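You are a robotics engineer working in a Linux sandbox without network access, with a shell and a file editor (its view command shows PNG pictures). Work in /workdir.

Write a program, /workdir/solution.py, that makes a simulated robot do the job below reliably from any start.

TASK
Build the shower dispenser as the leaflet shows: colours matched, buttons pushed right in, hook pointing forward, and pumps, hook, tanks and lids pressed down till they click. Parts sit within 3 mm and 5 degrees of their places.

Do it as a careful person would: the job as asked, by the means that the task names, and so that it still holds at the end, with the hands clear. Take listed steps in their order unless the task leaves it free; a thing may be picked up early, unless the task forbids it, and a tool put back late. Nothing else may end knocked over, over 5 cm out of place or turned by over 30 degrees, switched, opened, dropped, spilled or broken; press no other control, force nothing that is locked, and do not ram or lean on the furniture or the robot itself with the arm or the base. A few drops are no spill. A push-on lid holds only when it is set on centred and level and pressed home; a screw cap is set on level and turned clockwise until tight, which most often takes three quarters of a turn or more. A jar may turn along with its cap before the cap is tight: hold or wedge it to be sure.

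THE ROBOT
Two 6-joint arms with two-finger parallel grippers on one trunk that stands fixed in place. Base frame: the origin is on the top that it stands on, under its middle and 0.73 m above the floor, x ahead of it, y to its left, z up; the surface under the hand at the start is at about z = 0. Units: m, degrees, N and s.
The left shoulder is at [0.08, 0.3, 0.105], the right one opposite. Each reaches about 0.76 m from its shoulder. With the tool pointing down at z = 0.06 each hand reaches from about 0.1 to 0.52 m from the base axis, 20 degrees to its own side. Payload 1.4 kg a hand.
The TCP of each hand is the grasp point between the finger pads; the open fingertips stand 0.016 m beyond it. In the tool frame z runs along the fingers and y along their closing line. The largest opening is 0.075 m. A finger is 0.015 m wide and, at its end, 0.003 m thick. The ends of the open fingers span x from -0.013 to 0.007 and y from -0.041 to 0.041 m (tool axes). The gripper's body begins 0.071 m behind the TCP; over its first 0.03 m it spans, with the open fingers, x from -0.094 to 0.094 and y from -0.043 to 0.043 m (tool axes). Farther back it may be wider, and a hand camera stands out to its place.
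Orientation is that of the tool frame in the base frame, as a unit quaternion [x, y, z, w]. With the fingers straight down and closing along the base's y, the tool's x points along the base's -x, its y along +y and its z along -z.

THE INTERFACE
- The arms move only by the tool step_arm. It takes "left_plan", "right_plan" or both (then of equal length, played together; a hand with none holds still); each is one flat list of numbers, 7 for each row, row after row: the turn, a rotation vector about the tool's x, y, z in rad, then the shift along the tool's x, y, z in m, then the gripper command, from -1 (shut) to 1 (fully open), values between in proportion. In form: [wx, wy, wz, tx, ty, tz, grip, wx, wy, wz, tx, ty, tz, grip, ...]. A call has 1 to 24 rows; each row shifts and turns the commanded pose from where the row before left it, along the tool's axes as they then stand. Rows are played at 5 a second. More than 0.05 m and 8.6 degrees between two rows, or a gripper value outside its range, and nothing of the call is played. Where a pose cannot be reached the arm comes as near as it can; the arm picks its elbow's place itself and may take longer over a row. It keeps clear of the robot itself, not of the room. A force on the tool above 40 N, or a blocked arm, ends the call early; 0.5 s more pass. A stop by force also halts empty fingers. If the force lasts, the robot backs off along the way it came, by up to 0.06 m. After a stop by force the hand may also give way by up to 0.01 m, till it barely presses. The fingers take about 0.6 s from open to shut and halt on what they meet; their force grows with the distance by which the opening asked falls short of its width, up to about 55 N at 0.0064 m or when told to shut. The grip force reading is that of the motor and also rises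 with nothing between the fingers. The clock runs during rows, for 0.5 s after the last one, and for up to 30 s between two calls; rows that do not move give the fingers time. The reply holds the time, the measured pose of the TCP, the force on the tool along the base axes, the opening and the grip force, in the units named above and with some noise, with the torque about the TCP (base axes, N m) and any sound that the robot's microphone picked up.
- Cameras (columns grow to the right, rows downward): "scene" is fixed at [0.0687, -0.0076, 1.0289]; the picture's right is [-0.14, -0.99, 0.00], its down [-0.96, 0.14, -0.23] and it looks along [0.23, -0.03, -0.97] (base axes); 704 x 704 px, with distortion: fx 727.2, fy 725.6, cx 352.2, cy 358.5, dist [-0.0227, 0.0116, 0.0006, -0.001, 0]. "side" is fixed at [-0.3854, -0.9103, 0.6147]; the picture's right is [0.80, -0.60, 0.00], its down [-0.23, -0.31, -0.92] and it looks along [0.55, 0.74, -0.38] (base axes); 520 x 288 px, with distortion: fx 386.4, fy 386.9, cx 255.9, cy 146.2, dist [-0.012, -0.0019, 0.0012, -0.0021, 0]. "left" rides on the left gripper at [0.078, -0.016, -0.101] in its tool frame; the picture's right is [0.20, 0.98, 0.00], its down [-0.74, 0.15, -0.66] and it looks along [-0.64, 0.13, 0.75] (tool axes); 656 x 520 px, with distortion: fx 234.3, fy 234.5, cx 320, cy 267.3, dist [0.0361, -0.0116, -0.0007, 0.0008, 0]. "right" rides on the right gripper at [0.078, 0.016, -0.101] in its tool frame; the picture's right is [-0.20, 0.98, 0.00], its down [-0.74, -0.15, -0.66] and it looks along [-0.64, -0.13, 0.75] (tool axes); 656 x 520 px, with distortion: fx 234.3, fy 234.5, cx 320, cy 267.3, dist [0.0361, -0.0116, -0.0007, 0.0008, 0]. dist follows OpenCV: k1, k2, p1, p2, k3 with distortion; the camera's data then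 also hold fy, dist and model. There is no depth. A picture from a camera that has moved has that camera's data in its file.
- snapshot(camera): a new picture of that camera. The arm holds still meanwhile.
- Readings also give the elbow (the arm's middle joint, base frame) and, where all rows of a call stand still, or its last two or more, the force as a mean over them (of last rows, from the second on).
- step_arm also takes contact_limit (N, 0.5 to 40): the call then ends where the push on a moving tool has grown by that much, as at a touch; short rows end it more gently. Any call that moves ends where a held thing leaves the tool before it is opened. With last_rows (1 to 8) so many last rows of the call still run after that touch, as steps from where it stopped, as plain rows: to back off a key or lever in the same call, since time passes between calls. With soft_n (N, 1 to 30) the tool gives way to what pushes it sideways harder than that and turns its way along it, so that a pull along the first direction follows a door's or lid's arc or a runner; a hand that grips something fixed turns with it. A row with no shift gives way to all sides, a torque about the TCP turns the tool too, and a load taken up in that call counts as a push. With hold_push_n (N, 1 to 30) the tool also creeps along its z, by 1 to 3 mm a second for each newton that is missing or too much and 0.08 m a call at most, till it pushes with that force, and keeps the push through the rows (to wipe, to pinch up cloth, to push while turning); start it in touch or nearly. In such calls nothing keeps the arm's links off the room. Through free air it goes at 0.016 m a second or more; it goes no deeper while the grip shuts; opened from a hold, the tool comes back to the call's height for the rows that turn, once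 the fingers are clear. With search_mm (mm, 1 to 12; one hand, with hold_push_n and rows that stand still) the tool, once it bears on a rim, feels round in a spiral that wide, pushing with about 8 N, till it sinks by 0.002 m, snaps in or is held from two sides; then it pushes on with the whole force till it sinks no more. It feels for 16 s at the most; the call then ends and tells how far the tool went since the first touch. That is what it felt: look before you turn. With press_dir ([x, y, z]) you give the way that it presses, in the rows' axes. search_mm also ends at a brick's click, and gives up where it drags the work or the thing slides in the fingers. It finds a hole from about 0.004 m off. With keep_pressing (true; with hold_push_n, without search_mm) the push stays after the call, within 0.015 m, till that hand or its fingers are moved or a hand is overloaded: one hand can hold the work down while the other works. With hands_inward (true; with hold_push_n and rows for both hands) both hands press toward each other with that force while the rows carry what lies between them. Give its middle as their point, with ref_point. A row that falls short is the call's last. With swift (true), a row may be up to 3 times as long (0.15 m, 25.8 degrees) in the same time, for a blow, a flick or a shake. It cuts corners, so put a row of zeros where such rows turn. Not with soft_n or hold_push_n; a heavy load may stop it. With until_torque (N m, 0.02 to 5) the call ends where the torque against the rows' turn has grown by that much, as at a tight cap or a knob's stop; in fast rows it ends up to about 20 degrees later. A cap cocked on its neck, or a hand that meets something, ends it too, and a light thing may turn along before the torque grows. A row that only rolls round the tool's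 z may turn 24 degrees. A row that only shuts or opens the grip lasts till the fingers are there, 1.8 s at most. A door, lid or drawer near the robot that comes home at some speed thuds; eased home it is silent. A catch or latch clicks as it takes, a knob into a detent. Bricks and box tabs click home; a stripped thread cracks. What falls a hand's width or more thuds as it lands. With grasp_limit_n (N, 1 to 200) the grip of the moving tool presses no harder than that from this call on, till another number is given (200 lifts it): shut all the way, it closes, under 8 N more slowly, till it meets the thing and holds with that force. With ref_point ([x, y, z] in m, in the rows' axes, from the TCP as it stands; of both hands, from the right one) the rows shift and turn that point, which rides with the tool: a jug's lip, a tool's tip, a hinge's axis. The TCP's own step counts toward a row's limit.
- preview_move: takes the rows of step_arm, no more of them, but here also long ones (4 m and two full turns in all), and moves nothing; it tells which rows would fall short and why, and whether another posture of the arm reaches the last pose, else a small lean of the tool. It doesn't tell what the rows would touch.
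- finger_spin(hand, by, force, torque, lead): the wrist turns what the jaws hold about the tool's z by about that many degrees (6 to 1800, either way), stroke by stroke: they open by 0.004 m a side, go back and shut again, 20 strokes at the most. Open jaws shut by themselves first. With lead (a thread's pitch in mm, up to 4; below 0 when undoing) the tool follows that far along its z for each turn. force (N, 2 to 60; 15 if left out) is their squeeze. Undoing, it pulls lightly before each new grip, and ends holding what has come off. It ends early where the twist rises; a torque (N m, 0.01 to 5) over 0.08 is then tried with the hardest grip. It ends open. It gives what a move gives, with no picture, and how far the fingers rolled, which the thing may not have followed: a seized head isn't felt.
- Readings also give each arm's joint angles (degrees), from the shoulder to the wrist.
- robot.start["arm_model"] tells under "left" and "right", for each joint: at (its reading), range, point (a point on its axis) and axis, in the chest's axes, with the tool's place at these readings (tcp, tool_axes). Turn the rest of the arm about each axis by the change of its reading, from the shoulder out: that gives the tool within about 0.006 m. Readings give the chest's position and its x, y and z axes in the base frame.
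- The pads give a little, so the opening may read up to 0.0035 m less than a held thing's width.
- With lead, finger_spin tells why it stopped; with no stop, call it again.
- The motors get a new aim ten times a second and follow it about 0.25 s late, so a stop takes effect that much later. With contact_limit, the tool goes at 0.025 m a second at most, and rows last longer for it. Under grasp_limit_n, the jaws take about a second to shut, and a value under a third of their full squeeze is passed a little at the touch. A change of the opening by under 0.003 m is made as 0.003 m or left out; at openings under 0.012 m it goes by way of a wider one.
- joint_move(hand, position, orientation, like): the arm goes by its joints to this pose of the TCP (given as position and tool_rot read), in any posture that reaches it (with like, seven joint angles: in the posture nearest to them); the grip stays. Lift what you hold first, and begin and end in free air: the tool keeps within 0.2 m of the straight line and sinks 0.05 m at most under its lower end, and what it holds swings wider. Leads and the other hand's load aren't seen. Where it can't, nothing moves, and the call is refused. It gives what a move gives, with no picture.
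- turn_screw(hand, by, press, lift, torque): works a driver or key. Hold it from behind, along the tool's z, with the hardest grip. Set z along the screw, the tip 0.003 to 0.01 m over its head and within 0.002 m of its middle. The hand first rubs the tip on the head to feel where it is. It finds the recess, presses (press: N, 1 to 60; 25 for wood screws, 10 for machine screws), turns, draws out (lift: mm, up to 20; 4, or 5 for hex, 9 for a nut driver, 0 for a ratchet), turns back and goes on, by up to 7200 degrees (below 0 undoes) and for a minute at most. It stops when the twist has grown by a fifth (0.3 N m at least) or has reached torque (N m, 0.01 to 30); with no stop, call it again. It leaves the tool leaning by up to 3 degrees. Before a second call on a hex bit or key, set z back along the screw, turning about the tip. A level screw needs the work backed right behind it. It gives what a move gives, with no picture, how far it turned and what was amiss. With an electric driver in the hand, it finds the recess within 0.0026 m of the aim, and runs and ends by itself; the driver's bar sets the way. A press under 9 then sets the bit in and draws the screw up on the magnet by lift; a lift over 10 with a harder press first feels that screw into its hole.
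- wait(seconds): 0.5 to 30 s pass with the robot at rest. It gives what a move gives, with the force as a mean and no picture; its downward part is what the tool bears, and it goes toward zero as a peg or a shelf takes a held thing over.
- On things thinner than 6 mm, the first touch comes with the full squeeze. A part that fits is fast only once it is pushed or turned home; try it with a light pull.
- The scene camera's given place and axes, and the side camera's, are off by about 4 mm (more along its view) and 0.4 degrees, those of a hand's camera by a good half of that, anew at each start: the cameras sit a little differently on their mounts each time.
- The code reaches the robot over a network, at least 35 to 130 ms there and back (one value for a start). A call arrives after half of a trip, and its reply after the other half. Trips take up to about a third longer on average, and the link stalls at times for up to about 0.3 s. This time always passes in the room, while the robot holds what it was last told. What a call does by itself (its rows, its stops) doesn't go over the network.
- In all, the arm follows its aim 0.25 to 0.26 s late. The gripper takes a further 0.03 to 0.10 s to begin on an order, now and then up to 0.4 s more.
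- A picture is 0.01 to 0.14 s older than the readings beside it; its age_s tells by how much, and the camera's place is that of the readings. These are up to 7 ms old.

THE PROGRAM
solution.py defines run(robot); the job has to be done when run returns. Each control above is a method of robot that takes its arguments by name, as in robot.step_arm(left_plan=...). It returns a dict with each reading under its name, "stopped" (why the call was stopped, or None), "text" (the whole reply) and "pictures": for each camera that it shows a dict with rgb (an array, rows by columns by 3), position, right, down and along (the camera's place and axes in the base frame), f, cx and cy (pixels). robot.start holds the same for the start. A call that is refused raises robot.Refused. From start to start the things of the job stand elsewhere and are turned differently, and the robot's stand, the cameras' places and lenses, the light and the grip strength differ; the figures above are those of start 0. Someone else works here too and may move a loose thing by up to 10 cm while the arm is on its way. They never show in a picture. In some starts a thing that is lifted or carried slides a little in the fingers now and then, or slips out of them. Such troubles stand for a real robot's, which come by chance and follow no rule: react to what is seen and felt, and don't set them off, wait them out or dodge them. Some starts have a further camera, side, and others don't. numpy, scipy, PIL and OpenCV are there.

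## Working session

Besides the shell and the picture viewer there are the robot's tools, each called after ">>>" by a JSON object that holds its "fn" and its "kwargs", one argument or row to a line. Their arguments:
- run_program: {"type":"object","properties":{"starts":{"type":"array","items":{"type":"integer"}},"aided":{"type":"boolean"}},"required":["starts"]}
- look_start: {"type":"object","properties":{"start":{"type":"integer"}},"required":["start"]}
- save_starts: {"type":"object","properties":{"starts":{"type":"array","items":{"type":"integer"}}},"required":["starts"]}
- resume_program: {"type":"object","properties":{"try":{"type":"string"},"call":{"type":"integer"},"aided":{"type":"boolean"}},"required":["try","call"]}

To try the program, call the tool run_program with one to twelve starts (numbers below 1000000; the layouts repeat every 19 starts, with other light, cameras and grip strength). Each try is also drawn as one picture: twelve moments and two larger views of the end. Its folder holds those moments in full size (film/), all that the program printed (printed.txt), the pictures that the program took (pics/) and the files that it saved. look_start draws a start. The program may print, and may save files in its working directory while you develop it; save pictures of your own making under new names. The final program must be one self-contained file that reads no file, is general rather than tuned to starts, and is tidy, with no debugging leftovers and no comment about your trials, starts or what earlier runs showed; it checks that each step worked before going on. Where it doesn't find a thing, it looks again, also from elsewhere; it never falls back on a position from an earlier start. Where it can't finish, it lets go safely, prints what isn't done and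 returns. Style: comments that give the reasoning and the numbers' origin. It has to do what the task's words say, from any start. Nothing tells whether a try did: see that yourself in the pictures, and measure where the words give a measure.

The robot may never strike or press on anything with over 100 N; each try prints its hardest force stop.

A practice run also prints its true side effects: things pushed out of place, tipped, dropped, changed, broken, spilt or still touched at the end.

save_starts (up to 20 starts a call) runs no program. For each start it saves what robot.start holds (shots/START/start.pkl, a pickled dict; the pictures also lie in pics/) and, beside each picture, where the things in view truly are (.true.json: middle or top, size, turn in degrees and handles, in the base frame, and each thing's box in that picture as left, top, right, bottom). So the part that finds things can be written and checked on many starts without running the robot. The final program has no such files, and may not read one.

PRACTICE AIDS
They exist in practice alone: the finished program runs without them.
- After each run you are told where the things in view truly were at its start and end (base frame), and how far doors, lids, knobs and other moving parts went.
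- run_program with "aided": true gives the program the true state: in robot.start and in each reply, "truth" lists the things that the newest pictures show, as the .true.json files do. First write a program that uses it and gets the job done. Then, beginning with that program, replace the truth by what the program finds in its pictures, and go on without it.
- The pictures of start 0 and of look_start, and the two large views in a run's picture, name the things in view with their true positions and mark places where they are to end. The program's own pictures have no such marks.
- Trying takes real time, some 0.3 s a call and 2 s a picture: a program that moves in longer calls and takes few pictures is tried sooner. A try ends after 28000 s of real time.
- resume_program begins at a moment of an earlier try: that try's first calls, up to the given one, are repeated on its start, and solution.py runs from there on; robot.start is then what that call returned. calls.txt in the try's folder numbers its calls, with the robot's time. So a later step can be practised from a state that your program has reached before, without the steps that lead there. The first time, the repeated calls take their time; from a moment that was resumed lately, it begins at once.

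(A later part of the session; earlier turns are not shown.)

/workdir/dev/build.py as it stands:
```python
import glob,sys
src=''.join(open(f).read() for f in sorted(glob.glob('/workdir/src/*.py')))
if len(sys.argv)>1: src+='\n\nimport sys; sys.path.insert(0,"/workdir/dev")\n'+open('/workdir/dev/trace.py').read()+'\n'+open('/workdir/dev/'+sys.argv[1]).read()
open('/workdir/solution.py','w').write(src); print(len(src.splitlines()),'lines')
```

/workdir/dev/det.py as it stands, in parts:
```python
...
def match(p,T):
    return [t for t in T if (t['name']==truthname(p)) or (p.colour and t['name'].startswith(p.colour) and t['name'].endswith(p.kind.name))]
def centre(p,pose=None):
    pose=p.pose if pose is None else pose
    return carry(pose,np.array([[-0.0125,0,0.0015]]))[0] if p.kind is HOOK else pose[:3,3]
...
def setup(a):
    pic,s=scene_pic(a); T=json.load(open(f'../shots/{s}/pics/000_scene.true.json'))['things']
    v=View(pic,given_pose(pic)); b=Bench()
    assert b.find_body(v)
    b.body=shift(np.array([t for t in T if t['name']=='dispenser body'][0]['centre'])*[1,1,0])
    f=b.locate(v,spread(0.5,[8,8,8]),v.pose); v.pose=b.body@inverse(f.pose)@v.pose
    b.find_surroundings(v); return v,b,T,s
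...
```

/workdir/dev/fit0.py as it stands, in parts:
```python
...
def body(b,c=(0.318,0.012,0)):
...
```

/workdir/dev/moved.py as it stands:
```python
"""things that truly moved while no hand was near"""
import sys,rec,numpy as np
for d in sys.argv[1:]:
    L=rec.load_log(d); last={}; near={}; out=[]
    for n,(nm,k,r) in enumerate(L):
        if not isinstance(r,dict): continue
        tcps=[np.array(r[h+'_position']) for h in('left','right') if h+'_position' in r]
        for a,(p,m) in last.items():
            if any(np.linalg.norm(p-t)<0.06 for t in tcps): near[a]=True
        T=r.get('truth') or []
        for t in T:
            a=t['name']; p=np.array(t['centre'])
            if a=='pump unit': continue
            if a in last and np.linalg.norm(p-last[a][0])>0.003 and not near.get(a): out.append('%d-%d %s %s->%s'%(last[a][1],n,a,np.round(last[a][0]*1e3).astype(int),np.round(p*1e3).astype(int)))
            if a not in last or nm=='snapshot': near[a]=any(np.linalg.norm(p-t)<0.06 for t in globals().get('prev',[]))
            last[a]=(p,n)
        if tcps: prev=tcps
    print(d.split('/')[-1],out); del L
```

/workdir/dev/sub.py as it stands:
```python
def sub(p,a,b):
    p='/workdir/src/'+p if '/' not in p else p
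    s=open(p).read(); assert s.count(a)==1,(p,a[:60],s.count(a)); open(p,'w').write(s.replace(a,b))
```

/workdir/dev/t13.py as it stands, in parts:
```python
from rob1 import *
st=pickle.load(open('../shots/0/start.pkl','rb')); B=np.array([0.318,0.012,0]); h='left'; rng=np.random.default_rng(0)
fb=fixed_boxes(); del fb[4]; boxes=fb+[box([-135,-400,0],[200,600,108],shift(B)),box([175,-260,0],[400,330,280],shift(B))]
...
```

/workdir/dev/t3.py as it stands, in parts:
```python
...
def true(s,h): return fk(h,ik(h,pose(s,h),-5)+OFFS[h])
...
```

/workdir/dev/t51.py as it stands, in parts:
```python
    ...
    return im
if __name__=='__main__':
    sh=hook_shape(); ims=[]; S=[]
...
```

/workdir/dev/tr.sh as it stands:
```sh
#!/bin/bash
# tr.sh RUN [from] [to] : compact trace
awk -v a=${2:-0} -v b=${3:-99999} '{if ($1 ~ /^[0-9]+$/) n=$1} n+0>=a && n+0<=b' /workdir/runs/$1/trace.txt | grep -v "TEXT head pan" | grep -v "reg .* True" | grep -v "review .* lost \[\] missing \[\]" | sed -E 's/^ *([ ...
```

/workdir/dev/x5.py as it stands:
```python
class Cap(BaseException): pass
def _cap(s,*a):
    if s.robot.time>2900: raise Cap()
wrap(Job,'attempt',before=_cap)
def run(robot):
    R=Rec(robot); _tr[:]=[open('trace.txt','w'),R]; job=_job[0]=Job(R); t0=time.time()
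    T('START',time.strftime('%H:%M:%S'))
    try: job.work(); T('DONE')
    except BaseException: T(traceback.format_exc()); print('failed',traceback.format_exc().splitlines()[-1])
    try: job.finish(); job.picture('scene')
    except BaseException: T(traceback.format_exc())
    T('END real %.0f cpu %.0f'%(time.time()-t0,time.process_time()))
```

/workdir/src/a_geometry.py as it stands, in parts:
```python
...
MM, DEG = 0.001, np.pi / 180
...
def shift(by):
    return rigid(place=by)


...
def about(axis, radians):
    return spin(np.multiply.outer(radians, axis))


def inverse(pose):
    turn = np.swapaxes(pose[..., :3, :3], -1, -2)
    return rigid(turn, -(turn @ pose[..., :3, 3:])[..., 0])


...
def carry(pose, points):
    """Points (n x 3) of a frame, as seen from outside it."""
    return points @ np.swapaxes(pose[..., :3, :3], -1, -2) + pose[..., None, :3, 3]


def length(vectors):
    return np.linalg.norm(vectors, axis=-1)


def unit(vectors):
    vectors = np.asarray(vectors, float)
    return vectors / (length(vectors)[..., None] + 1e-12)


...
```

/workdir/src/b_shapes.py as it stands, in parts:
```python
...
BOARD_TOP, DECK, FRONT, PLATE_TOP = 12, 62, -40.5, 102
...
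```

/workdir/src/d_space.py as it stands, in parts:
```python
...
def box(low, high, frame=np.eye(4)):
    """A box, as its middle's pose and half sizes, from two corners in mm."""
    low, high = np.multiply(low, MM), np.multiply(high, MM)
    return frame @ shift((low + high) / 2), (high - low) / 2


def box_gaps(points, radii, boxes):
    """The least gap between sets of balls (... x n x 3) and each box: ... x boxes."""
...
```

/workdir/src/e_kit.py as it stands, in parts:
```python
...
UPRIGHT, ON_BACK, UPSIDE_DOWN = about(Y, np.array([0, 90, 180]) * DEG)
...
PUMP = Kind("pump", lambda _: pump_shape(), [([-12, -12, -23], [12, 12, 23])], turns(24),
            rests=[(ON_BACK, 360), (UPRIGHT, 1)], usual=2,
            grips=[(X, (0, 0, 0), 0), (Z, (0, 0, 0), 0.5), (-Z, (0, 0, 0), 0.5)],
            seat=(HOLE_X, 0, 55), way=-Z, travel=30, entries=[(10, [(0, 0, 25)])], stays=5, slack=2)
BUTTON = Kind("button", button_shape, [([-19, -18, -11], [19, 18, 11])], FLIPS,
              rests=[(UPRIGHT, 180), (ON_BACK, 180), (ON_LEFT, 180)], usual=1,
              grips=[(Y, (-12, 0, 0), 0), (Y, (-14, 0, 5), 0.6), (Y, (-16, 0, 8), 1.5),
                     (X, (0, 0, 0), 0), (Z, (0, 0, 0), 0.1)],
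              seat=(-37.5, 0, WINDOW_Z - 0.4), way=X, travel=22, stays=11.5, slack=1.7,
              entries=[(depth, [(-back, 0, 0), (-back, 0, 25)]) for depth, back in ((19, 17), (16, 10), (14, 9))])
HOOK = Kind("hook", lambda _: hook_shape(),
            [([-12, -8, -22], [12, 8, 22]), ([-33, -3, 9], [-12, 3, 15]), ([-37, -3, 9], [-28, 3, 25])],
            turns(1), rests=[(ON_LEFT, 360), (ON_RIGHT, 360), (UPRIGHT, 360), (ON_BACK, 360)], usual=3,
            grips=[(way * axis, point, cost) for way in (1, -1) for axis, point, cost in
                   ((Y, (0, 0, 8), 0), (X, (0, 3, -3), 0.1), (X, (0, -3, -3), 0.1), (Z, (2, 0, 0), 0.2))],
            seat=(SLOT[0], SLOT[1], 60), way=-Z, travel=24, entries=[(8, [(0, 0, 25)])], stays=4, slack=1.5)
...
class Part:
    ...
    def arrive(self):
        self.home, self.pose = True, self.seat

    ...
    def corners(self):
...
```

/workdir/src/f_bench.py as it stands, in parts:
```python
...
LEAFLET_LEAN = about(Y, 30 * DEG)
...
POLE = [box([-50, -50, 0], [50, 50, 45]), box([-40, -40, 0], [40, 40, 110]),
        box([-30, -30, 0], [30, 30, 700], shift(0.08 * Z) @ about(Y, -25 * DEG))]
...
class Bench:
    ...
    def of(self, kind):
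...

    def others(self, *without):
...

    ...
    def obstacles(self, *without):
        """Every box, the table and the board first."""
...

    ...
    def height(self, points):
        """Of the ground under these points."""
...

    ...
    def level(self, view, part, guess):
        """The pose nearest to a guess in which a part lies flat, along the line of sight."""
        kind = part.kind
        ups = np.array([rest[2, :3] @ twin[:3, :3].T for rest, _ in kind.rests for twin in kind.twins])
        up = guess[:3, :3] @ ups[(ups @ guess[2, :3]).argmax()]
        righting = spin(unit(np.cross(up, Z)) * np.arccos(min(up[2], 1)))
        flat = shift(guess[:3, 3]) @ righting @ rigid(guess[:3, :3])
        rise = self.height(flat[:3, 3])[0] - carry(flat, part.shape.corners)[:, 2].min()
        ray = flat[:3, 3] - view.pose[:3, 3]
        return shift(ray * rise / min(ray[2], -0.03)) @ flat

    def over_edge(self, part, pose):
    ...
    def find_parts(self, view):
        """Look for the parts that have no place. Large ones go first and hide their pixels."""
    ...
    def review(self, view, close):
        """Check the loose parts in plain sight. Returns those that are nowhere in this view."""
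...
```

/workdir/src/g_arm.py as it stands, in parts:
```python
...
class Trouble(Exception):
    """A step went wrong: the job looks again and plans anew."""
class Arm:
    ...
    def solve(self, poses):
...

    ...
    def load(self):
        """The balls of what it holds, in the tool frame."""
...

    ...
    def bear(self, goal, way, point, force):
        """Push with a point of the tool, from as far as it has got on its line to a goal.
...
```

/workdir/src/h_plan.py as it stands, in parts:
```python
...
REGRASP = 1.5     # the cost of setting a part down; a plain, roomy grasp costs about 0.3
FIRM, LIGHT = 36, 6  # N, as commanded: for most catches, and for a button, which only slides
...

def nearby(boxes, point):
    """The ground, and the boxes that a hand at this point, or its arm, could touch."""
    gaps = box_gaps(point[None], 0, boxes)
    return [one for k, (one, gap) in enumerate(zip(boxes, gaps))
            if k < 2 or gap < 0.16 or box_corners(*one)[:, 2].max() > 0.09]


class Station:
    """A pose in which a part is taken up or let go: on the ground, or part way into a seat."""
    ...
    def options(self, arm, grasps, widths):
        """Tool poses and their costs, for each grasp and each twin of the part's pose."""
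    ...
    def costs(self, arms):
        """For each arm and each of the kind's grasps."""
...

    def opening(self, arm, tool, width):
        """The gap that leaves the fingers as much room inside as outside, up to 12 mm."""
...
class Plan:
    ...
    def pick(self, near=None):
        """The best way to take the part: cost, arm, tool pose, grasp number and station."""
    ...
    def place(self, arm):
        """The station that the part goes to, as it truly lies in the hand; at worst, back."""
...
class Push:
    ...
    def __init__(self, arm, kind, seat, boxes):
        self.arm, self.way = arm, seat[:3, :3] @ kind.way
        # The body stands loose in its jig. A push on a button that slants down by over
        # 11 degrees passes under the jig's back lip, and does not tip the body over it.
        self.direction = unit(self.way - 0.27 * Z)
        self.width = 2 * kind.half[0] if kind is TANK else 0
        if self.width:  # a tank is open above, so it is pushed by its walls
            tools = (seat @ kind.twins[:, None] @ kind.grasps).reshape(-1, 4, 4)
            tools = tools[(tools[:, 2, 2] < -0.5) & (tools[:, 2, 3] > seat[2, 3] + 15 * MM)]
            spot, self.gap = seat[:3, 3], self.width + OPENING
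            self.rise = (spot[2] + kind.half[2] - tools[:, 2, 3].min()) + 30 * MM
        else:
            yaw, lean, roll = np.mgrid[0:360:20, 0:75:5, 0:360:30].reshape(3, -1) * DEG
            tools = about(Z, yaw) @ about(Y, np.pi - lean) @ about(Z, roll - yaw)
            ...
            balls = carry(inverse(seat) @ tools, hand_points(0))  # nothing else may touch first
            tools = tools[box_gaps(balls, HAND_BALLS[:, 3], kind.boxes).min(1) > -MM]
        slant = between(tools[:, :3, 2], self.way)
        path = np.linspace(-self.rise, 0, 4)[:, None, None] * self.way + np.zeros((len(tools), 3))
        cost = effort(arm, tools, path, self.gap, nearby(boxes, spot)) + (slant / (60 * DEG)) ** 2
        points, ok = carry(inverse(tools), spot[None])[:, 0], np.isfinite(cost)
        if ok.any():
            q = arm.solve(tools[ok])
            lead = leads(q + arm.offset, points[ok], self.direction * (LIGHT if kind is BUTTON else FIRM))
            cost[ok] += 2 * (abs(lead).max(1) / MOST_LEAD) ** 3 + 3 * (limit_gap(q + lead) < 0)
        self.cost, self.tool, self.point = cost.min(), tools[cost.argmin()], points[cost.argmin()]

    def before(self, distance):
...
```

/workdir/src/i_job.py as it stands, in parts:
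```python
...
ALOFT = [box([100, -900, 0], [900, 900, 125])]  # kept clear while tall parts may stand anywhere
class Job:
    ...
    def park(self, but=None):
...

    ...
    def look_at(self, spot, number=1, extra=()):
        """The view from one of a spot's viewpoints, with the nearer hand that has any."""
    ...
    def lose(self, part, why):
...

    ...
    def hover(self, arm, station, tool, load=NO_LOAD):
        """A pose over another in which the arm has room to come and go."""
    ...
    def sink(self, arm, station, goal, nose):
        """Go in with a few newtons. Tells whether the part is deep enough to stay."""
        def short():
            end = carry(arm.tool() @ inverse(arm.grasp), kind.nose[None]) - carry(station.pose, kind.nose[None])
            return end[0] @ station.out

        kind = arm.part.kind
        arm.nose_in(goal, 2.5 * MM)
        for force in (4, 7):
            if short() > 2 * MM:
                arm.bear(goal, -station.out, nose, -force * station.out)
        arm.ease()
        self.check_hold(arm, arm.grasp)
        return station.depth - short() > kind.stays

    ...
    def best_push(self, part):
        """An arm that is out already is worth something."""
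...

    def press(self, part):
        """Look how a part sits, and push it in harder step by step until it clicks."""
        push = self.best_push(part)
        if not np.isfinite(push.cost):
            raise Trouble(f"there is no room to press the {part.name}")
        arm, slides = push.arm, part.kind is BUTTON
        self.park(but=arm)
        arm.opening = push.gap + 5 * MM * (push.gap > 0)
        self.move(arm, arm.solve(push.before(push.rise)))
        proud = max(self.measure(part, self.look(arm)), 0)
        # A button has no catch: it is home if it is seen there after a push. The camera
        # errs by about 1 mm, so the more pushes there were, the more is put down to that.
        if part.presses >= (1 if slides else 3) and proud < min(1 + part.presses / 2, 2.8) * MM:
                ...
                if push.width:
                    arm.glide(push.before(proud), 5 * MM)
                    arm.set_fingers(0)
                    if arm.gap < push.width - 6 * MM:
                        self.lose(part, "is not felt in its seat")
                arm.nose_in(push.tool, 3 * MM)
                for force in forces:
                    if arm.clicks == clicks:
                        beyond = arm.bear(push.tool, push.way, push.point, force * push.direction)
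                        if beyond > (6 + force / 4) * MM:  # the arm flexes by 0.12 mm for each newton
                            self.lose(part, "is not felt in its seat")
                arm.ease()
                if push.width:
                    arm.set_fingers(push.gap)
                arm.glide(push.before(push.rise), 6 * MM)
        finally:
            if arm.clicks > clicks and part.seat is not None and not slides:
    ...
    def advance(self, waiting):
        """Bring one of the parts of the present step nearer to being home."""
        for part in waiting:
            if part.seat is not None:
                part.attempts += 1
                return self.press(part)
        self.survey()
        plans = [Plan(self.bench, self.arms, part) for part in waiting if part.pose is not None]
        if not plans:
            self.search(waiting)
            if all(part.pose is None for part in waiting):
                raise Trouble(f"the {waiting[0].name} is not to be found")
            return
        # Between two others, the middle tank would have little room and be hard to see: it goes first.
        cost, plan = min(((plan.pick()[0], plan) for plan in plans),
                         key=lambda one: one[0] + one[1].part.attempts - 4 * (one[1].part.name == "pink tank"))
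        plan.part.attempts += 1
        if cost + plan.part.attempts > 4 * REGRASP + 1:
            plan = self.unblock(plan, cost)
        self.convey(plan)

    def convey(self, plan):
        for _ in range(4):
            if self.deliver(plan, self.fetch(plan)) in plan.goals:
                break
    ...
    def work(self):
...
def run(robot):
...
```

```bash
cd /workdir/dev; bash tr.sh 021_start60 544 551 | cut -c1-150; echo; bash tr.sh 021_start64 407 414 | cut -c1-150; echo;  bash tr.sh 020_start20 430 437 | cut -c1-150; echo; bash tr.sh 017_start35 263 272 | cut -c1-150
```

```text
544 glide [-1.09 -0.06 1.05] F [-0.6 0.6 2.7]
545 fingers 0.0 -> 53.2 56.9
546 glide [-5.19 1.51 -0.81] F [-0.3 0.1 -4.7]
547 hand 0.60/61 [-0.04 -1.96 -0.09 -1.01 0.17 -0.96] gap 53.2
547 true [47 224 97] tilt 89 yaw -6.0, est-true [0.4 -0.6 1.7]
547 place stage [-90 -170 59] up[0 0 1] lean 52
550 hand 0.84/61 [0.01 6.35 0.12 1.72 -0.04 2.21] gap 53.2
550 true [-87 -164 116] tilt 6 yaw 180.0, est-true [0.7 0.1 1.1]
550 place stage [-90 -170 59] up[0 0 1] lean 45

407 settle x2 1.0 [0.09 0.17 0.11 -1.05 -0.42 -0.32]
408 glide [-0.67 -1.02 -0.02] F [0.5 -0.5 2.2]
409 fingers 0.0 -> 53.2 51.0
410 glide [-2.05 -0.85 -3.61] F [0.9 -0.7 -2.8]
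411 hand 0.68/116 [-0.02 -0.02 0.20 -0.45 0.14 -0.18] gap 53.2
411 true [114 212 95] tilt 91 yaw -7.0, est-true [0.6 -0.6 0]
411 place stage [-100 150 39] up[-1 0 0] lean 20
413 hand 0.70/120 [-0.37 -6.24 -0.01 0.36 0.14 1.32] gap 53.2
413 true [-100 154 97] tilt 84 yaw 89.0, est-true [0.5 -1.4 0.2]
413 place stage [-100 150 39] up[-1 0 0] lean 14

430 glide [-0.44 0.45 0.8] F [1.1 0.1 2.8]
431 fingers 0.0 -> 53.1 58.6
432 glide [-1.4 0.53 -4.16] F [1 -0.3 -3.1]
433 hand 0.72/121 [0.03 0.12 -0.19 0.56 0.05 0.01] gap 53.1
433 true [101 -160 94] tilt 91 yaw 15.0, est-true [1.7 -0.8 -0.2]
433 place stage [-100 160 39] up[-1 0 0] lean 20
436 hand 0.70/124 [-0.26 -8.66 0.23 1.13 0.03 2.66] gap 53.1
436 true [-98 153 92] tilt 82 yaw -91.0, est-true [0.5 1 0.8]
436 place stage [70 -190 39] up[-1 0 0] lean 11

263 glide [-0.09 0.37 2.13] F [1.6 3.9 2.3]
264 fingers 0.0 -> 35.0 53.0
265 glide [-0.52 0.42 -2.8] F [0.8 -1.3 -2.1]
266 hand 0.75/42 [-0.04 2.05 0.16 -1.05 -0.09 -2.04] gap 35.0
266 true [-81 274 53] tilt 1 yaw -90.0, est-true [1.1 -1.2 1.3]
266 place SEAT16 [-43 -51 38] up[0 0 1] lean 12
268 hand 0.69/30 [0.16 -44.79 -0.48 12.51 0.14 1.46] gap 35.0
268 true [-69 -51 62] tilt 2 yaw -90.0, est-true [-9.9 0.4 9.6]
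268 place stage [100 0 23] up[0 0 1] lean 33
271 hand 0.85/42 [-0.21 45.94 0.07 -9.08 0.04 7.25] gap 35.0
271 true [99 -2 68] tilt 43 yaw 180.0, est-true [0.4 -0.3 1]
271 place stage [100 0 23] up[0 0 1] lean 13
```

```bash
cd /workdir/dev; python3 - <<'E'
from sub import sub
sub('f_bench.py','''        rise = self.height(flat[:3, 3])[0] - carry(flat, part.shape.corners)[:, 2].min()
        ray = flat[:3, 3] - view.pose[:3, 3]
        return shift(ray * rise / min(ray[2], -0.03)) @ flat
''','''        ray, lowest = flat[:3, 3] - view.pose[:3, 3], carry(flat, part.shape.corners)[:, 2].min()
        # It lies on the ground under its middle, unless it would then reach well into the board.
        for ground in (self.height(flat[:3, 3])[0], BOARD_TOP * MM):
            pose = shift(ray * (ground - lowest) / min(ray[2], -0.03)) @ flat
            if self.height(carry(pose, 0.75 * part.shape.corners)).max() <= ground:
                break
        return pose
''')
sub('i_job.py','''        plan.part.attempts += 1
        if cost + plan.part.attempts > 4 * REGRASP + 1:
''','''        plan.part.attempts += 1
        if not np.isfinite(cost) and plan.part.attempts % 2:  # it may lie otherwise than it seems from afar
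            for view in self.look_at(plan.part.pose[:3, 3], plan.part.attempts // 2 + 1, ALOFT):
                if plan.part in self.bench.review(view, True):
                    self.lose(plan.part, "is not where it seemed to be")
            return
        if cost + plan.part.attempts > 4 * REGRASP + 1:
''')
sub('i_job.py','''        for force in (4, 7):
            if short() > 2 * MM:
                arm.bear(goal, -station.out, nose, -force * station.out)
''','''        for force in (4, 7):
            # A button that has caught at the mouth would wedge there and lift the light body.
            if short() > 2 * MM and (kind is not BUTTON or short() < station.depth - 6 * MM):
                arm.bear(goal, -station.out, nose, force * slanted(-station.out))
''')
sub('h_plan.py','''        # The body stands loose in its jig. A push on a button that slants down by over
        # 11 degrees passes under the jig's back lip, and does not tip the body over it.
        self.direction = unit(self.way - 0.27 * Z)
''','')
sub('h_plan.py','''points[ok], self.direction * (LIGHT''','''points[ok], slanted(self.way) * (LIGHT''')
sub('i_job.py','force * push.direction)','force * slanted(push.way))')
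sub('h_plan.py','''def nearby(boxes, point):''','''def slanted(way):
    """The body stands loose in its jig. A push on a button that slants down by over
    11 degrees passes under the jig's back lip, and does not tip the body over it."""
    return unit(way - 0.27 * Z)


def nearby(boxes, point):''')
E
python3 lint.py | grep -v "unused local"; cat t18.py; cat load.py; python3 - <<'E'
import json,numpy as np,collections
R=collections.defaultdict(list)
for s in range(19):
    T=json.load(open(f'/workdir/shots/{s}/pics/000_scene.true.json'))['things']
    B=np.array([t for t in T if t['name']=='dispenser body'][0]['centre']); lf=[t for t in T if 'leaflet' in t['name']]
    print(s,B[:2],[(np.round(np.array(t['centre'])-B,3)[:2].tolist(),t['yaw']) for t in lf],len(T))
print(T[0])
E
```

```text
unused attr debug
long lines 0 of 2134
from det import *
ims=[];lab=[]
for a in sys.argv[1:]:
    v,b,T,s=setup(a); t2=time.time(); b.find_parts(v); o=[]
    for p in b.parts:
        c=match(p,T)
        if p.pose is None: o.append('%s MISSING%s'%(p.name,p.debug)); continue
        d=min([(length(centre(p)-t['centre'])*1000,t['tilt'],t['yaw']) for t in c],default=(99,0,0)); tilt=np.arccos(p.pose[2,2].clip(-1,1))/DEG
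        if p.kind is BUTTON and abs((np.arctan2(p.pose[1,0],p.pose[0,0])/DEG-d[2])%180-90)>10: o.append(p.name+' yaw90')
        if d[0]>4 or abs(min(tilt,180-tilt)-min(d[1],180-d[1]))>4 or max(p.debug)<0.5: o.append('%s %.0fmm %.0f/%.0f %s'%(p.name,d[0],tilt,d[1],np.array(p.debug)))
    print(a.split('/')[-1],'leaf' if b.leaflet is not None else 'NOLEAF',len(b.clutter),'%.1fs'%(time.time()-t2),'; '.join(o))
    ims.append(topdown(v,b,800)); lab.append(s)
mont(ims[:6],2,'../v/a.png',lab[:6])
import glob,os,pickle,json,time,sys
_src=''.join(open(f).read() for f in sorted(glob.glob('/workdir/src/*.py')))
open('/tmp/core_%d.py'%os.getuid(),'w').write(_src)
exec(compile(_src,'/tmp/core_%d.py'%os.getuid(),'exec'))
from mont import mont
np.set_printoptions(suppress=True,linewidth=170,precision=2)
def read_pose(r,h): return rigid(Rotation.from_quat(r[h+'_tool_rot']).as_matrix(),r[h+'_position'])
def overlay(view,items,s=2,crop=None,solids=(),gamma=0.8):
    im=cv2.resize((255*(view.rgb/255)**gamma).astype(np.uint8),None,fx=s,fy=s,interpolation=cv2.INTER_CUBIC); U=[]
    for k,(sh,T) in enumerate(items):
        _,_,px,_=view.edges(sh,T,solids); U.append(px)
        for u in px: cv2.circle(im,tuple(np.round(((u+.5)*s-.5)*16).astype(int)),14,(255,0,0) if k==0 else (255,255,0),-1,cv2.LINE_AA,4)
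    if crop and len(U[0]):
        c=(U[0].min(0)+U[0].max(0))/2*s; x,y=np.clip(c-crop/2,0,np.array(im.shape[1::-1])-crop).astype(int); im=im[y:y+crop,x:x+crop]
    return im
def sixs(v): return '['+' '.join('%6.2f'%a for a in np.r_[v[:3]/DEG,v[3:]/MM])+']'
0 [0.318 0.012] [] 16
1 [ 0.318 -0.038] [] 16
2 [0.318 0.012] [] 16
3 [0.318 0.062] [] 16
4 [0.318 0.012] [] 16
5 [ 0.318 -0.088] [] 16
6 [0.268 0.062] [([0.267, 0.104], -90.0)] 16
7 [0.318 0.012] [] 16
8 [ 0.318 -0.088] [] 16
9 [0.268 0.062] [([0.277, 0.012], -89.0)] 16
10 [ 0.318 -0.088] [] 16
11 [0.268 0.062] [([0.274, -0.001], -92.0)] 16
12 [ 0.318 -0.038] [] 16
13 [0.317 0.012] [] 16
14 [0.268 0.062] [([0.274, 0.013], -90.0)] 16
15 [0.317 0.012] [] 16
16 [ 0.318 -0.188] [] 16
17 [0.318 0.012] [] 16
18 [0.268 0.062] [([0.274, 0.013], -90.0)] 16
{'name': 'blue push button', 'centre': [0.147, -0.228, 0.023], 'size': [0.036, 0.038, 0.022], 'yaw': 138.0, 'tilt': 0, 'foot_top_z': [0.012, 0.034], 'box': [281, 470, 313, 503]}
```

```bash
cd /workdir/dev; cat > ghost.py <<'E'
"""python3 ghost.py first last [mover]: the job's planning on made-up layouts, with ideal hands"""
from det import *
import collections
class Fake:
    start=pickle.load(open('../shots/0/start.pkl','rb'))
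    class Refused(Exception): pass
LAY=[json.load(open(f'../shots/{s}/pics/000_scene.true.json'))['things'] for s in range(19)]
def bodyof(T): return np.array([t for t in T if t['name']=='dispenser body'][0]['centre'])*[1,1,0]
def free(b,p,pose):
    B=p.kind.balls; pts=carry(pose,np.vstack([p.shape.corners,B[:,:3]]))
    if box_gaps(pts,0,b.obstacles(p)[2:]).min()<1*MM: return False
    mine=[(pose@q,h) for q,h in p.kind.boxes]
    return all(box_gaps(o.corners(),0,mine).min()>MM for o in b.others(p))
def ground(b,p,pose):
    g=b.height(pose[:3,3])[0]; c=carry(pose,p.shape.corners)
    if g==0 and b.height(c).max()>0: return None
    return shift((g-c[:,2].min())*Z)@pose
def layout(seed):
    rng=np.random.default_rng(seed); b=Bench(); b.body=shift(bodyof(LAY[rng.integers(19)]))
    b.leaflet=b.body@shift([rng.uniform(.172,.185),rng.uniform(-.05,.1),0])@about(Z,rng.normal()*2.5*DEG)@LEAFLET_LEAN
    b.clutter=[box([30,440,0],[190,590,60],b.body)]
    for p in sorted(b.parts,key=lambda p:-p.kind.half.prod()):
        while p.pose is None:
            T=LAY[rng.integers(19)]; c=match(p,T)
            if not c: continue
            t=c[min(b.of(PUMP).index(p),len(c)-1) if p.kind is PUMP else 0]
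            rest=UPRIGHT if min(t['tilt'],180-t['tilt'])<45 else p.kind.rests[rng.integers(2) if p.kind is HOOK else 0][0]
            pose=ground(b,p,shift((np.array(t['centre'])-bodyof(T))*[1,1,0]+b.body[:3,3]+rng.normal(size=3)*[.012,.012,0])@about(Z,rng.uniform(0,7))@rest)
            if pose is not None and free(b,p,pose): p.pose=pose
    return b,rng
class Ghost(Job):
    def __init__(s,seed):
        Job.__init__(s,Fake); s.bench,s.dice=layout(seed); s.log=[]; s.n=0; s.worst=0
        for a in s.arms: a.wanted=a.q=a.parked.copy()
    def begin(s): pass
    def survey(s): pass
    def inspect(s): pass
    def look_at(s,*a): return []
    def look(s,*a,**k): pass
    def report(s,t): s.log.append('T:%s'%t); assert isinstance(t,Trouble),t
    def move(s,arm,goal,extra=()):
        arm.travel=lambda w:None
        if not ROUTES: return
        Job.move(s,arm,goal,extra); arm.wanted=arm.q=goal
    def press(s,p):
        push=s.best_push(p)
        if not np.isfinite(push.cost): raise Trouble('no room to press '+p.name)
        if push.cost>5: s.log.append('press %s %.1f'%(p.name,push.cost))
        s.park(but=push.arm); push.arm.opening=push.gap; s.move(push.arm,push.arm.solve(push.before(push.rise))); p.arrive(); s.park()
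    def fetch(s,plan):
        p=plan.part; cost,arm,tool,j,here=plan.pick()
        if not np.isfinite(cost): raise Trouble('no way %s %s up%s'%(p.name,np.round(carry(inverse(s.bench.body),p.pose[None,:3,3])[0]/MM),np.round(p.pose[2,:3])))
        own=here.options(arm,p.kind.grasps[j][None],p.kind.widths[j][None])[1].min()
        if own>3: s.log.append('tight %s %.1f'%(p.name,own))
        s.park(but=arm); arm.opening=here.opening(arm,tool,p.kind.widths[j]); s.move(arm,arm.solve(s.hover(arm,here,tool)))
        arm.grasp,arm.width,arm.taken_at,arm.part,p.pose,p.held=p.kind.grasps[j],p.kind.widths[j],tool,p,None,True
        arm.opening=0; arm.wanted=arm.q=arm.solve(s.hover(arm,here,tool,arm.load())); s.n+=1
        return arm
    def deliver(s,plan,arm):
        st=plan.place(arm); p=arm.part; tool=st.pose@arm.grasp
        try: s.move(arm,arm.solve(s.hover(arm,st,tool,arm.load()) if st.seat is None else shift(st.lead[-1])@tool))
        finally: p.pose,p.seat,p.held,arm.part=st.pose,st.seat,False,None
        if st.seat is not None and st.ahead: s.log.append('entry%d %s'%(st.ahead/2,p.name))
        arm.opening=st.opening(arm,tool,arm.width); arm.wanted=arm.q=arm.solve(s.hover(arm,st,tool)); s.park()
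        if not ROUTES: arm.wanted=arm.q=arm.parked
        return st
ROUTES='routes' in sys.argv
if __name__=='__main__':
    for seed in range(int(sys.argv[1]),int(sys.argv[2])):
        t=time.time(); j=Ghost(seed)
        try: j.work(); r='ok  '
        except Trouble as e: r='FAIL'
        print(seed,r,np.round(j.bench.body[:2,3],2),'n',j.n,'%.0fs'%(time.time()-t),' | '.join('%s%s'%(k,' x%d'%v if v>1 else '') for k,v in collections.Counter(j.log).items()),flush=True)
E
export OMP_NUM_THREADS=1 OPENBLAS_NUM_THREADS=1; (timeout 550 python3 ghost.py 0 30 routes > /tmp/g0.txt 2>&1 &); timeout 550 python3 ghost.py 30 60 routes > /tmp/g1.txt 2>&1; cat /tmp/g0.txt /tmp/g1.txt | cut -c1-250
```

```text
0 ok   [ 0.32 -0.19] n 18 24s entry2 green button
1 ok   [ 0.32 -0.09] n 20 25s 
2 ok   [0.32 0.01] n 20 21s 
3 ok   [0.32 0.01] n 16 16s 
4 ok   [0.32 0.01] n 20 24s 
5 ok   [ 0.32 -0.04] n 20 27s 
6 ok   [ 0.32 -0.09] n 20 19s 
7 ok   [0.32 0.01] n 17 17s 
8 ok   [0.32 0.01] n 21 28s 
9 ok   [ 0.32 -0.09] n 18 20s 
10 ok   [0.27 0.06] n 18 23s 
11 ok   [0.32 0.01] n 21 28s 
12 ok   [0.27 0.06] n 18 25s 
13 ok   [0.32 0.01] n 20 22s 
14 ok   [0.32 0.01] n 21 25s 
15 ok   [0.32 0.01] n 23 32s 
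16 ok   [ 0.32 -0.09] n 19 24s 
17 ok   [0.27 0.06] n 18 23s 
18 ok   [ 0.32 -0.19] n 20 29s entry2 green button
19 ok   [0.27 0.06] n 22 31s 
20 ok   [ 0.32 -0.19] n 22 33s entry2 green button
21 ok   [ 0.32 -0.09] n 19 22s 
30 ok   [0.32 0.01] n 19 30s 
31 ok   [ 0.32 -0.09] n 20 20s 
32 FAIL [ 0.32 -0.19] n 4 19s T:no way pump [232. 248.  12.] up[-1.  0.  0.] x7
33 ok   [ 0.32 -0.19] n 20 27s entry2 green button
34 ok   [ 0.32 -0.04] n 21 23s 
35 ok   [ 0.32 -0.04] n 22 26s 
36 ok   [0.32 0.01] n 19 22s 
37 ok   [0.32 0.06] n 20 27s 
38 ok   [0.32 0.01] n 20 19s 
39 ok   [0.27 0.06] n 20 30s tight green button 3.9
40 ok   [ 0.32 -0.09] n 20 19s 
41 ok   [ 0.32 -0.04] n 20 28s 
42 ok   [ 0.32 -0.04] n 18 16s 
43 ok   [0.27 0.06] n 17 23s tight pump 3.5
44 ok   [ 0.32 -0.04] n 21 26s 
45 ok   [0.32 0.01] n 20 25s 
46 ok   [0.27 0.06] n 23 36s tight green button 4.4
47 ok   [ 0.32 -0.04] n 19 21s 
48 ok   [0.32 0.01] n 21 23s 
49 ok   [0.32 0.01] n 22 29s 
50 ok   [0.27 0.06] n 20 33s tight green button 3.2
51 ok   [0.32 0.01] n 19 23s 
```

```bash
cd /workdir/dev; python3 - <<'E'
from ghost import *
for s,T in enumerate(LAY):
    B=bodyof(T)
    o=['%s %s t%d'%(t['name'].split()[-1] if 'pump' not in t['name'] else 'pump',np.round((np.array(t['centre'])-B)*1e3).astype(int),t['tilt']) for t in T if t['name'].split()[-1] in('unit','lid','tank','button','hook') and (t['centre'][0]-B[0]>0.148 or t['centre'][0]-B[0]<-0.13 or abs(t['centre'][1]-B[1]-0.013)>0.355)]
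    print(s,B[:2],o)
j=Ghost(32); b=j.bench; print(carry(inverse(b.body),b.leaflet[None,:3,3]))
p=[p for p in b.of(PUMP) if p.pose[0,3]>0.53][0]; print(p.pose)
for boxes in (b.obstacles(p),b.ground()+POLE): print(Station(PUMP,p.pose,boxes).costs(j.arms).min(1))
E
```

```text
0 [0.32 0.01] ['pump [170 257  12] t90']
1 [ 0.32 -0.04] ['lid [  34 -369   16] t14', 'pump [ 170 -222   12] t90']
2 [0.32 0.01] ['button [ -44 -357   19] t32', 'pump [ 108 -363   17] t75']
3 [0.32 0.06] ['pump [159 232  17] t119', 'lid [ 133 -355   18] t27']
4 [0.32 0.01] ['pump [154 316  18] t72']
5 [ 0.32 -0.09] ['button [-132 -332   23] t0', 'pump [156 105  18] t77']
6 [0.27 0.06] ['pump [  17 -346   24] t91']
7 [0.32 0.01] ['pump [180 340  12] t90', 'lid [ -22 -366   16] t14']
8 [ 0.32 -0.09] ['pump [232 254  12] t90', 'lid [  65 -358   17] t21']
9 [0.27 0.06] ['pump [168 258  12] t90', 'lid [ 102 -343   21] t0']
10 [ 0.32 -0.09] ['lid [  -2 -351   20] t25']
11 [0.27 0.06] ['pump [184 252  12] t90', 'pump [ 210 -273   12] t90']
12 [ 0.32 -0.04] ['pump [ 102 -343   24] t89']
13 [0.32 0.01] ['pump [223 386  12] t90']
14 [0.27 0.06] ['lid [ 110 -352   20] t22', 'pump [-173  -24   12] t90']
15 [0.32 0.01] ['pump [184 315  12] t90', 'lid [ 107 -354   19] t21']
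16 [ 0.32 -0.19] ['button [-131 -307   23] t0']
17 [0.32 0.01] []
18 [0.27 0.06] ['pump [166 185  12] t90', 'pump [ 159 -233   17] t75']
[[0.18 0.01 0.  ]]
[[ 0.   -0.71  0.7   0.55]
 [ 0.    0.7   0.71  0.06]
 [-1.    0.    0.    0.01]
 [ 0.    0.    0.    1.  ]]
[inf inf]
[0.39 0.62]
```

```bash
cd /workdir/dev; cat > t57.py <<'E'
"""ghost job on real layouts, as found in a parked scene picture"""
import ghost
from ghost import *
ghost.ROUTES=True
for a in sys.argv[1:]:
    j=Ghost(0); v,b,T,s=setup(a); b.find_parts(v); j.bench=b; miss=[p.name for p in b.parts if p.pose is None]
    for p in b.parts:
        if p.pose is None:
            t=max(match(p,T),key=lambda t:min([length(o.pose[:3,3]-t['centre']) for o in b.others() if o.kind is p.kind],default=1))
            p.pose=shift(t['centre'])@about(Z,(t['yaw']+90)*DEG)@(UPRIGHT if t['tilt']<45 else p.kind.rests[0][0])
    err=['%s %.0f'%(p.name,d) for p in b.parts for d in [min(length(centre(p)-t['centre'])*1e3 for t in match(p,T))] if d>6]
    try: j.work(); r='ok  '
    except Trouble as e: r='FAIL'
    print(s,r,'n',j.n,'leaf',np.round(carry(inverse(b.body),b.leaflet[None,:3,3])[0,:2]/MM),miss,err,' | '.join('%s%s'%(k,' x%d'%v if v>1 else '') for k,v in collections.Counter(j.log).items()),flush=True)
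E
export OMP_NUM_THREADS=1 OPENBLAS_NUM_THREADS=1; (python3 t57.py ../runs/015_start{8,9,10,11,4} 17 > /tmp/g0.txt 2>&1 &); python3 t57.py ../runs/015_start{13,15,18} ../runs/006_start14 ../runs/021_start61 > /tmp/g1.txt 2>&1; sleep 30; cat /tmp/g0.txt /tmp/g1.txt | cut -c1-250
```

```text
8 ok   n 18 leaf [173. -11.] [] [] 
9 ok   n 22 leaf [182.  12.] ['pink tank'] [] 
10 ok   n 19 leaf [179.  11.] [] [] 
13 ok   n 20 leaf [170. -24.] [] [] 
15 ok   n 19 leaf [180.  14.] ['pink tank'] [] 
18 ok   n 18 leaf [178.  15.] [] [] 
Traceback (most recent call last):
  File "/workdir/dev/t57.py", line 6, in <module>
    j=Ghost(0); v,b,T,s=setup(a); b.find_parts(v); j.bench=b; miss=[p.name for p in b.parts if p.pose is None]
                        ~~~~~^^^
  File "/workdir/dev/det.py", line 18, in setup
    pic,s=scene_pic(a); T=json.load(open(f'../shots/{s}/pics/000_scene.true.json'))['things']
          ~~~~~~~~~^^^
  File "/workdir/dev/det.py", line 10, in scene_pic
    if '006_' in a: return [p for p in pickle.load(open(a+'/log.pkl','rb'))['pics'] if p['cam']=='scene'][0]['pic'],int(a.split('start')[1])%19
                                                   ~~~~^^^^^^^^^^^^^^^^^^^
FileNotFoundError: [Errno 2] No such file or directory: '../runs/006_start14/log.pkl'
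```

```bash
cd /workdir/dev; cat /tmp/g0.txt | tail -3 | cut -c1-200; cat rec.py; df -h /workdir | tail -1; du -sh ../runs; python3 - <<'E'
import resource,subprocess
subprocess.run('python3 t57.py ../runs/021_start61',shell=True)
print(resource.getrusage(resource.RUSAGE_CHILDREN).ru_maxrss/1024,'MB')
E
```

```text
9 ok   n 22 leaf [182.  12.] ['pink tank'] [] 
10 ok   n 19 leaf [179.  11.] [] [] 
11 ok   n 20 leaf [180.   4.] ['pump'] [] 
"""dev wrapper: records every call, and can replay them."""
import pickle,cv2,numpy as np,os,time
def pack(r):
    r=dict(r)
    if 'pictures' in r: r['pictures']={c:dict(p,rgb=cv2.imencode('.png',p['rgb'],[cv2.IMWRITE_PNG_COMPRESSION,1])[1]) for c,p in r['pictures'].items()}
    return r
def unpack(r):
    r=dict(r)
    if 'pictures' in r: r['pictures']={c:dict(p,rgb=cv2.imdecode(p['rgb'],1)) for c,p in r['pictures'].items()}
    return r
class Rec:
    def __init__(s,robot,n0=0):
        s.robot=robot; s.start=robot.start; s.Refused=robot.Refused; s.f=open('log.pkl','wb'); s.n=n0; s.last=robot.start; s.truth=robot.start.get('truth'); s.time=0; s.k_=0
        s.put(('start',{'n0':n0},pack(robot.start)))
    def put(s,x):
        if s.f.tell()>25e6: s.k=getattr(s,'k_',0)+1; s.k_=s.k; s.f.close(); s.f=open('log%d.pkl'%s.k,'wb')
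        pickle.dump(x,s.f); s.f.flush()
    def __getattr__(s,name):
        if name.startswith('__'): raise AttributeError(name)
        def call(**k):
            r=getattr(s.robot,name)(**k); s.n+=1; s.put((name,k,pack(r)))
            if 'left_position' in r: s.last=r; s.time=r['time']
            if r.get('truth'): s.truth=r['truth']
            return r
        return call
def load_log(d):
    L=[]
    for k in range(99):
        p=os.path.join(d,'log%s.pkl'%(k or ''))
        if not os.path.exists(p): break
        f=open(p,'rb')
        while True:
            try: L.append(pickle.load(f))
            except Exception: break
    return L
class End(BaseException): pass
class Replay:
    class Refused(Exception): pass
    def __init__(s,d,n=0,stop=None):
        s.L=load_log(d); s.start=unpack(s.L[0][2]); s.n0=s.L[0][1].get('n0',0); s.n=s.n0; s.stop=stop or len(s.L)-1+s.n0; s.last=s.start; s.truth=s.start.get('truth'); s.time=0
    def __getattr__(s,name):
        if name.startswith('__'): raise AttributeError(name)
        def call(**k):
            if s.n>=s.stop: raise End('end')
            s.n+=1; nm,kk,r=s.L[s.n-s.n0]
            if nm!=name or set(k)!=set(kk): raise End(f'call {s.n} differs: {nm} {list(kk)} vs {name} {list(k)}')
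            if 'left_position' in r: s.last=r; s.time=r['time']
            if r.get('truth'): s.truth=r['truth']
            return unpack(r)
        return call
/dev/vda        252G  3.8G   78G   5% /
2.1G	../runs
4 ok   n 17 leaf [179.  14.] [] [] 
188.4453125 MB
```

```bash
cd /workdir/dev; python3 build.py x5.py
```

```text
2225 lines
```

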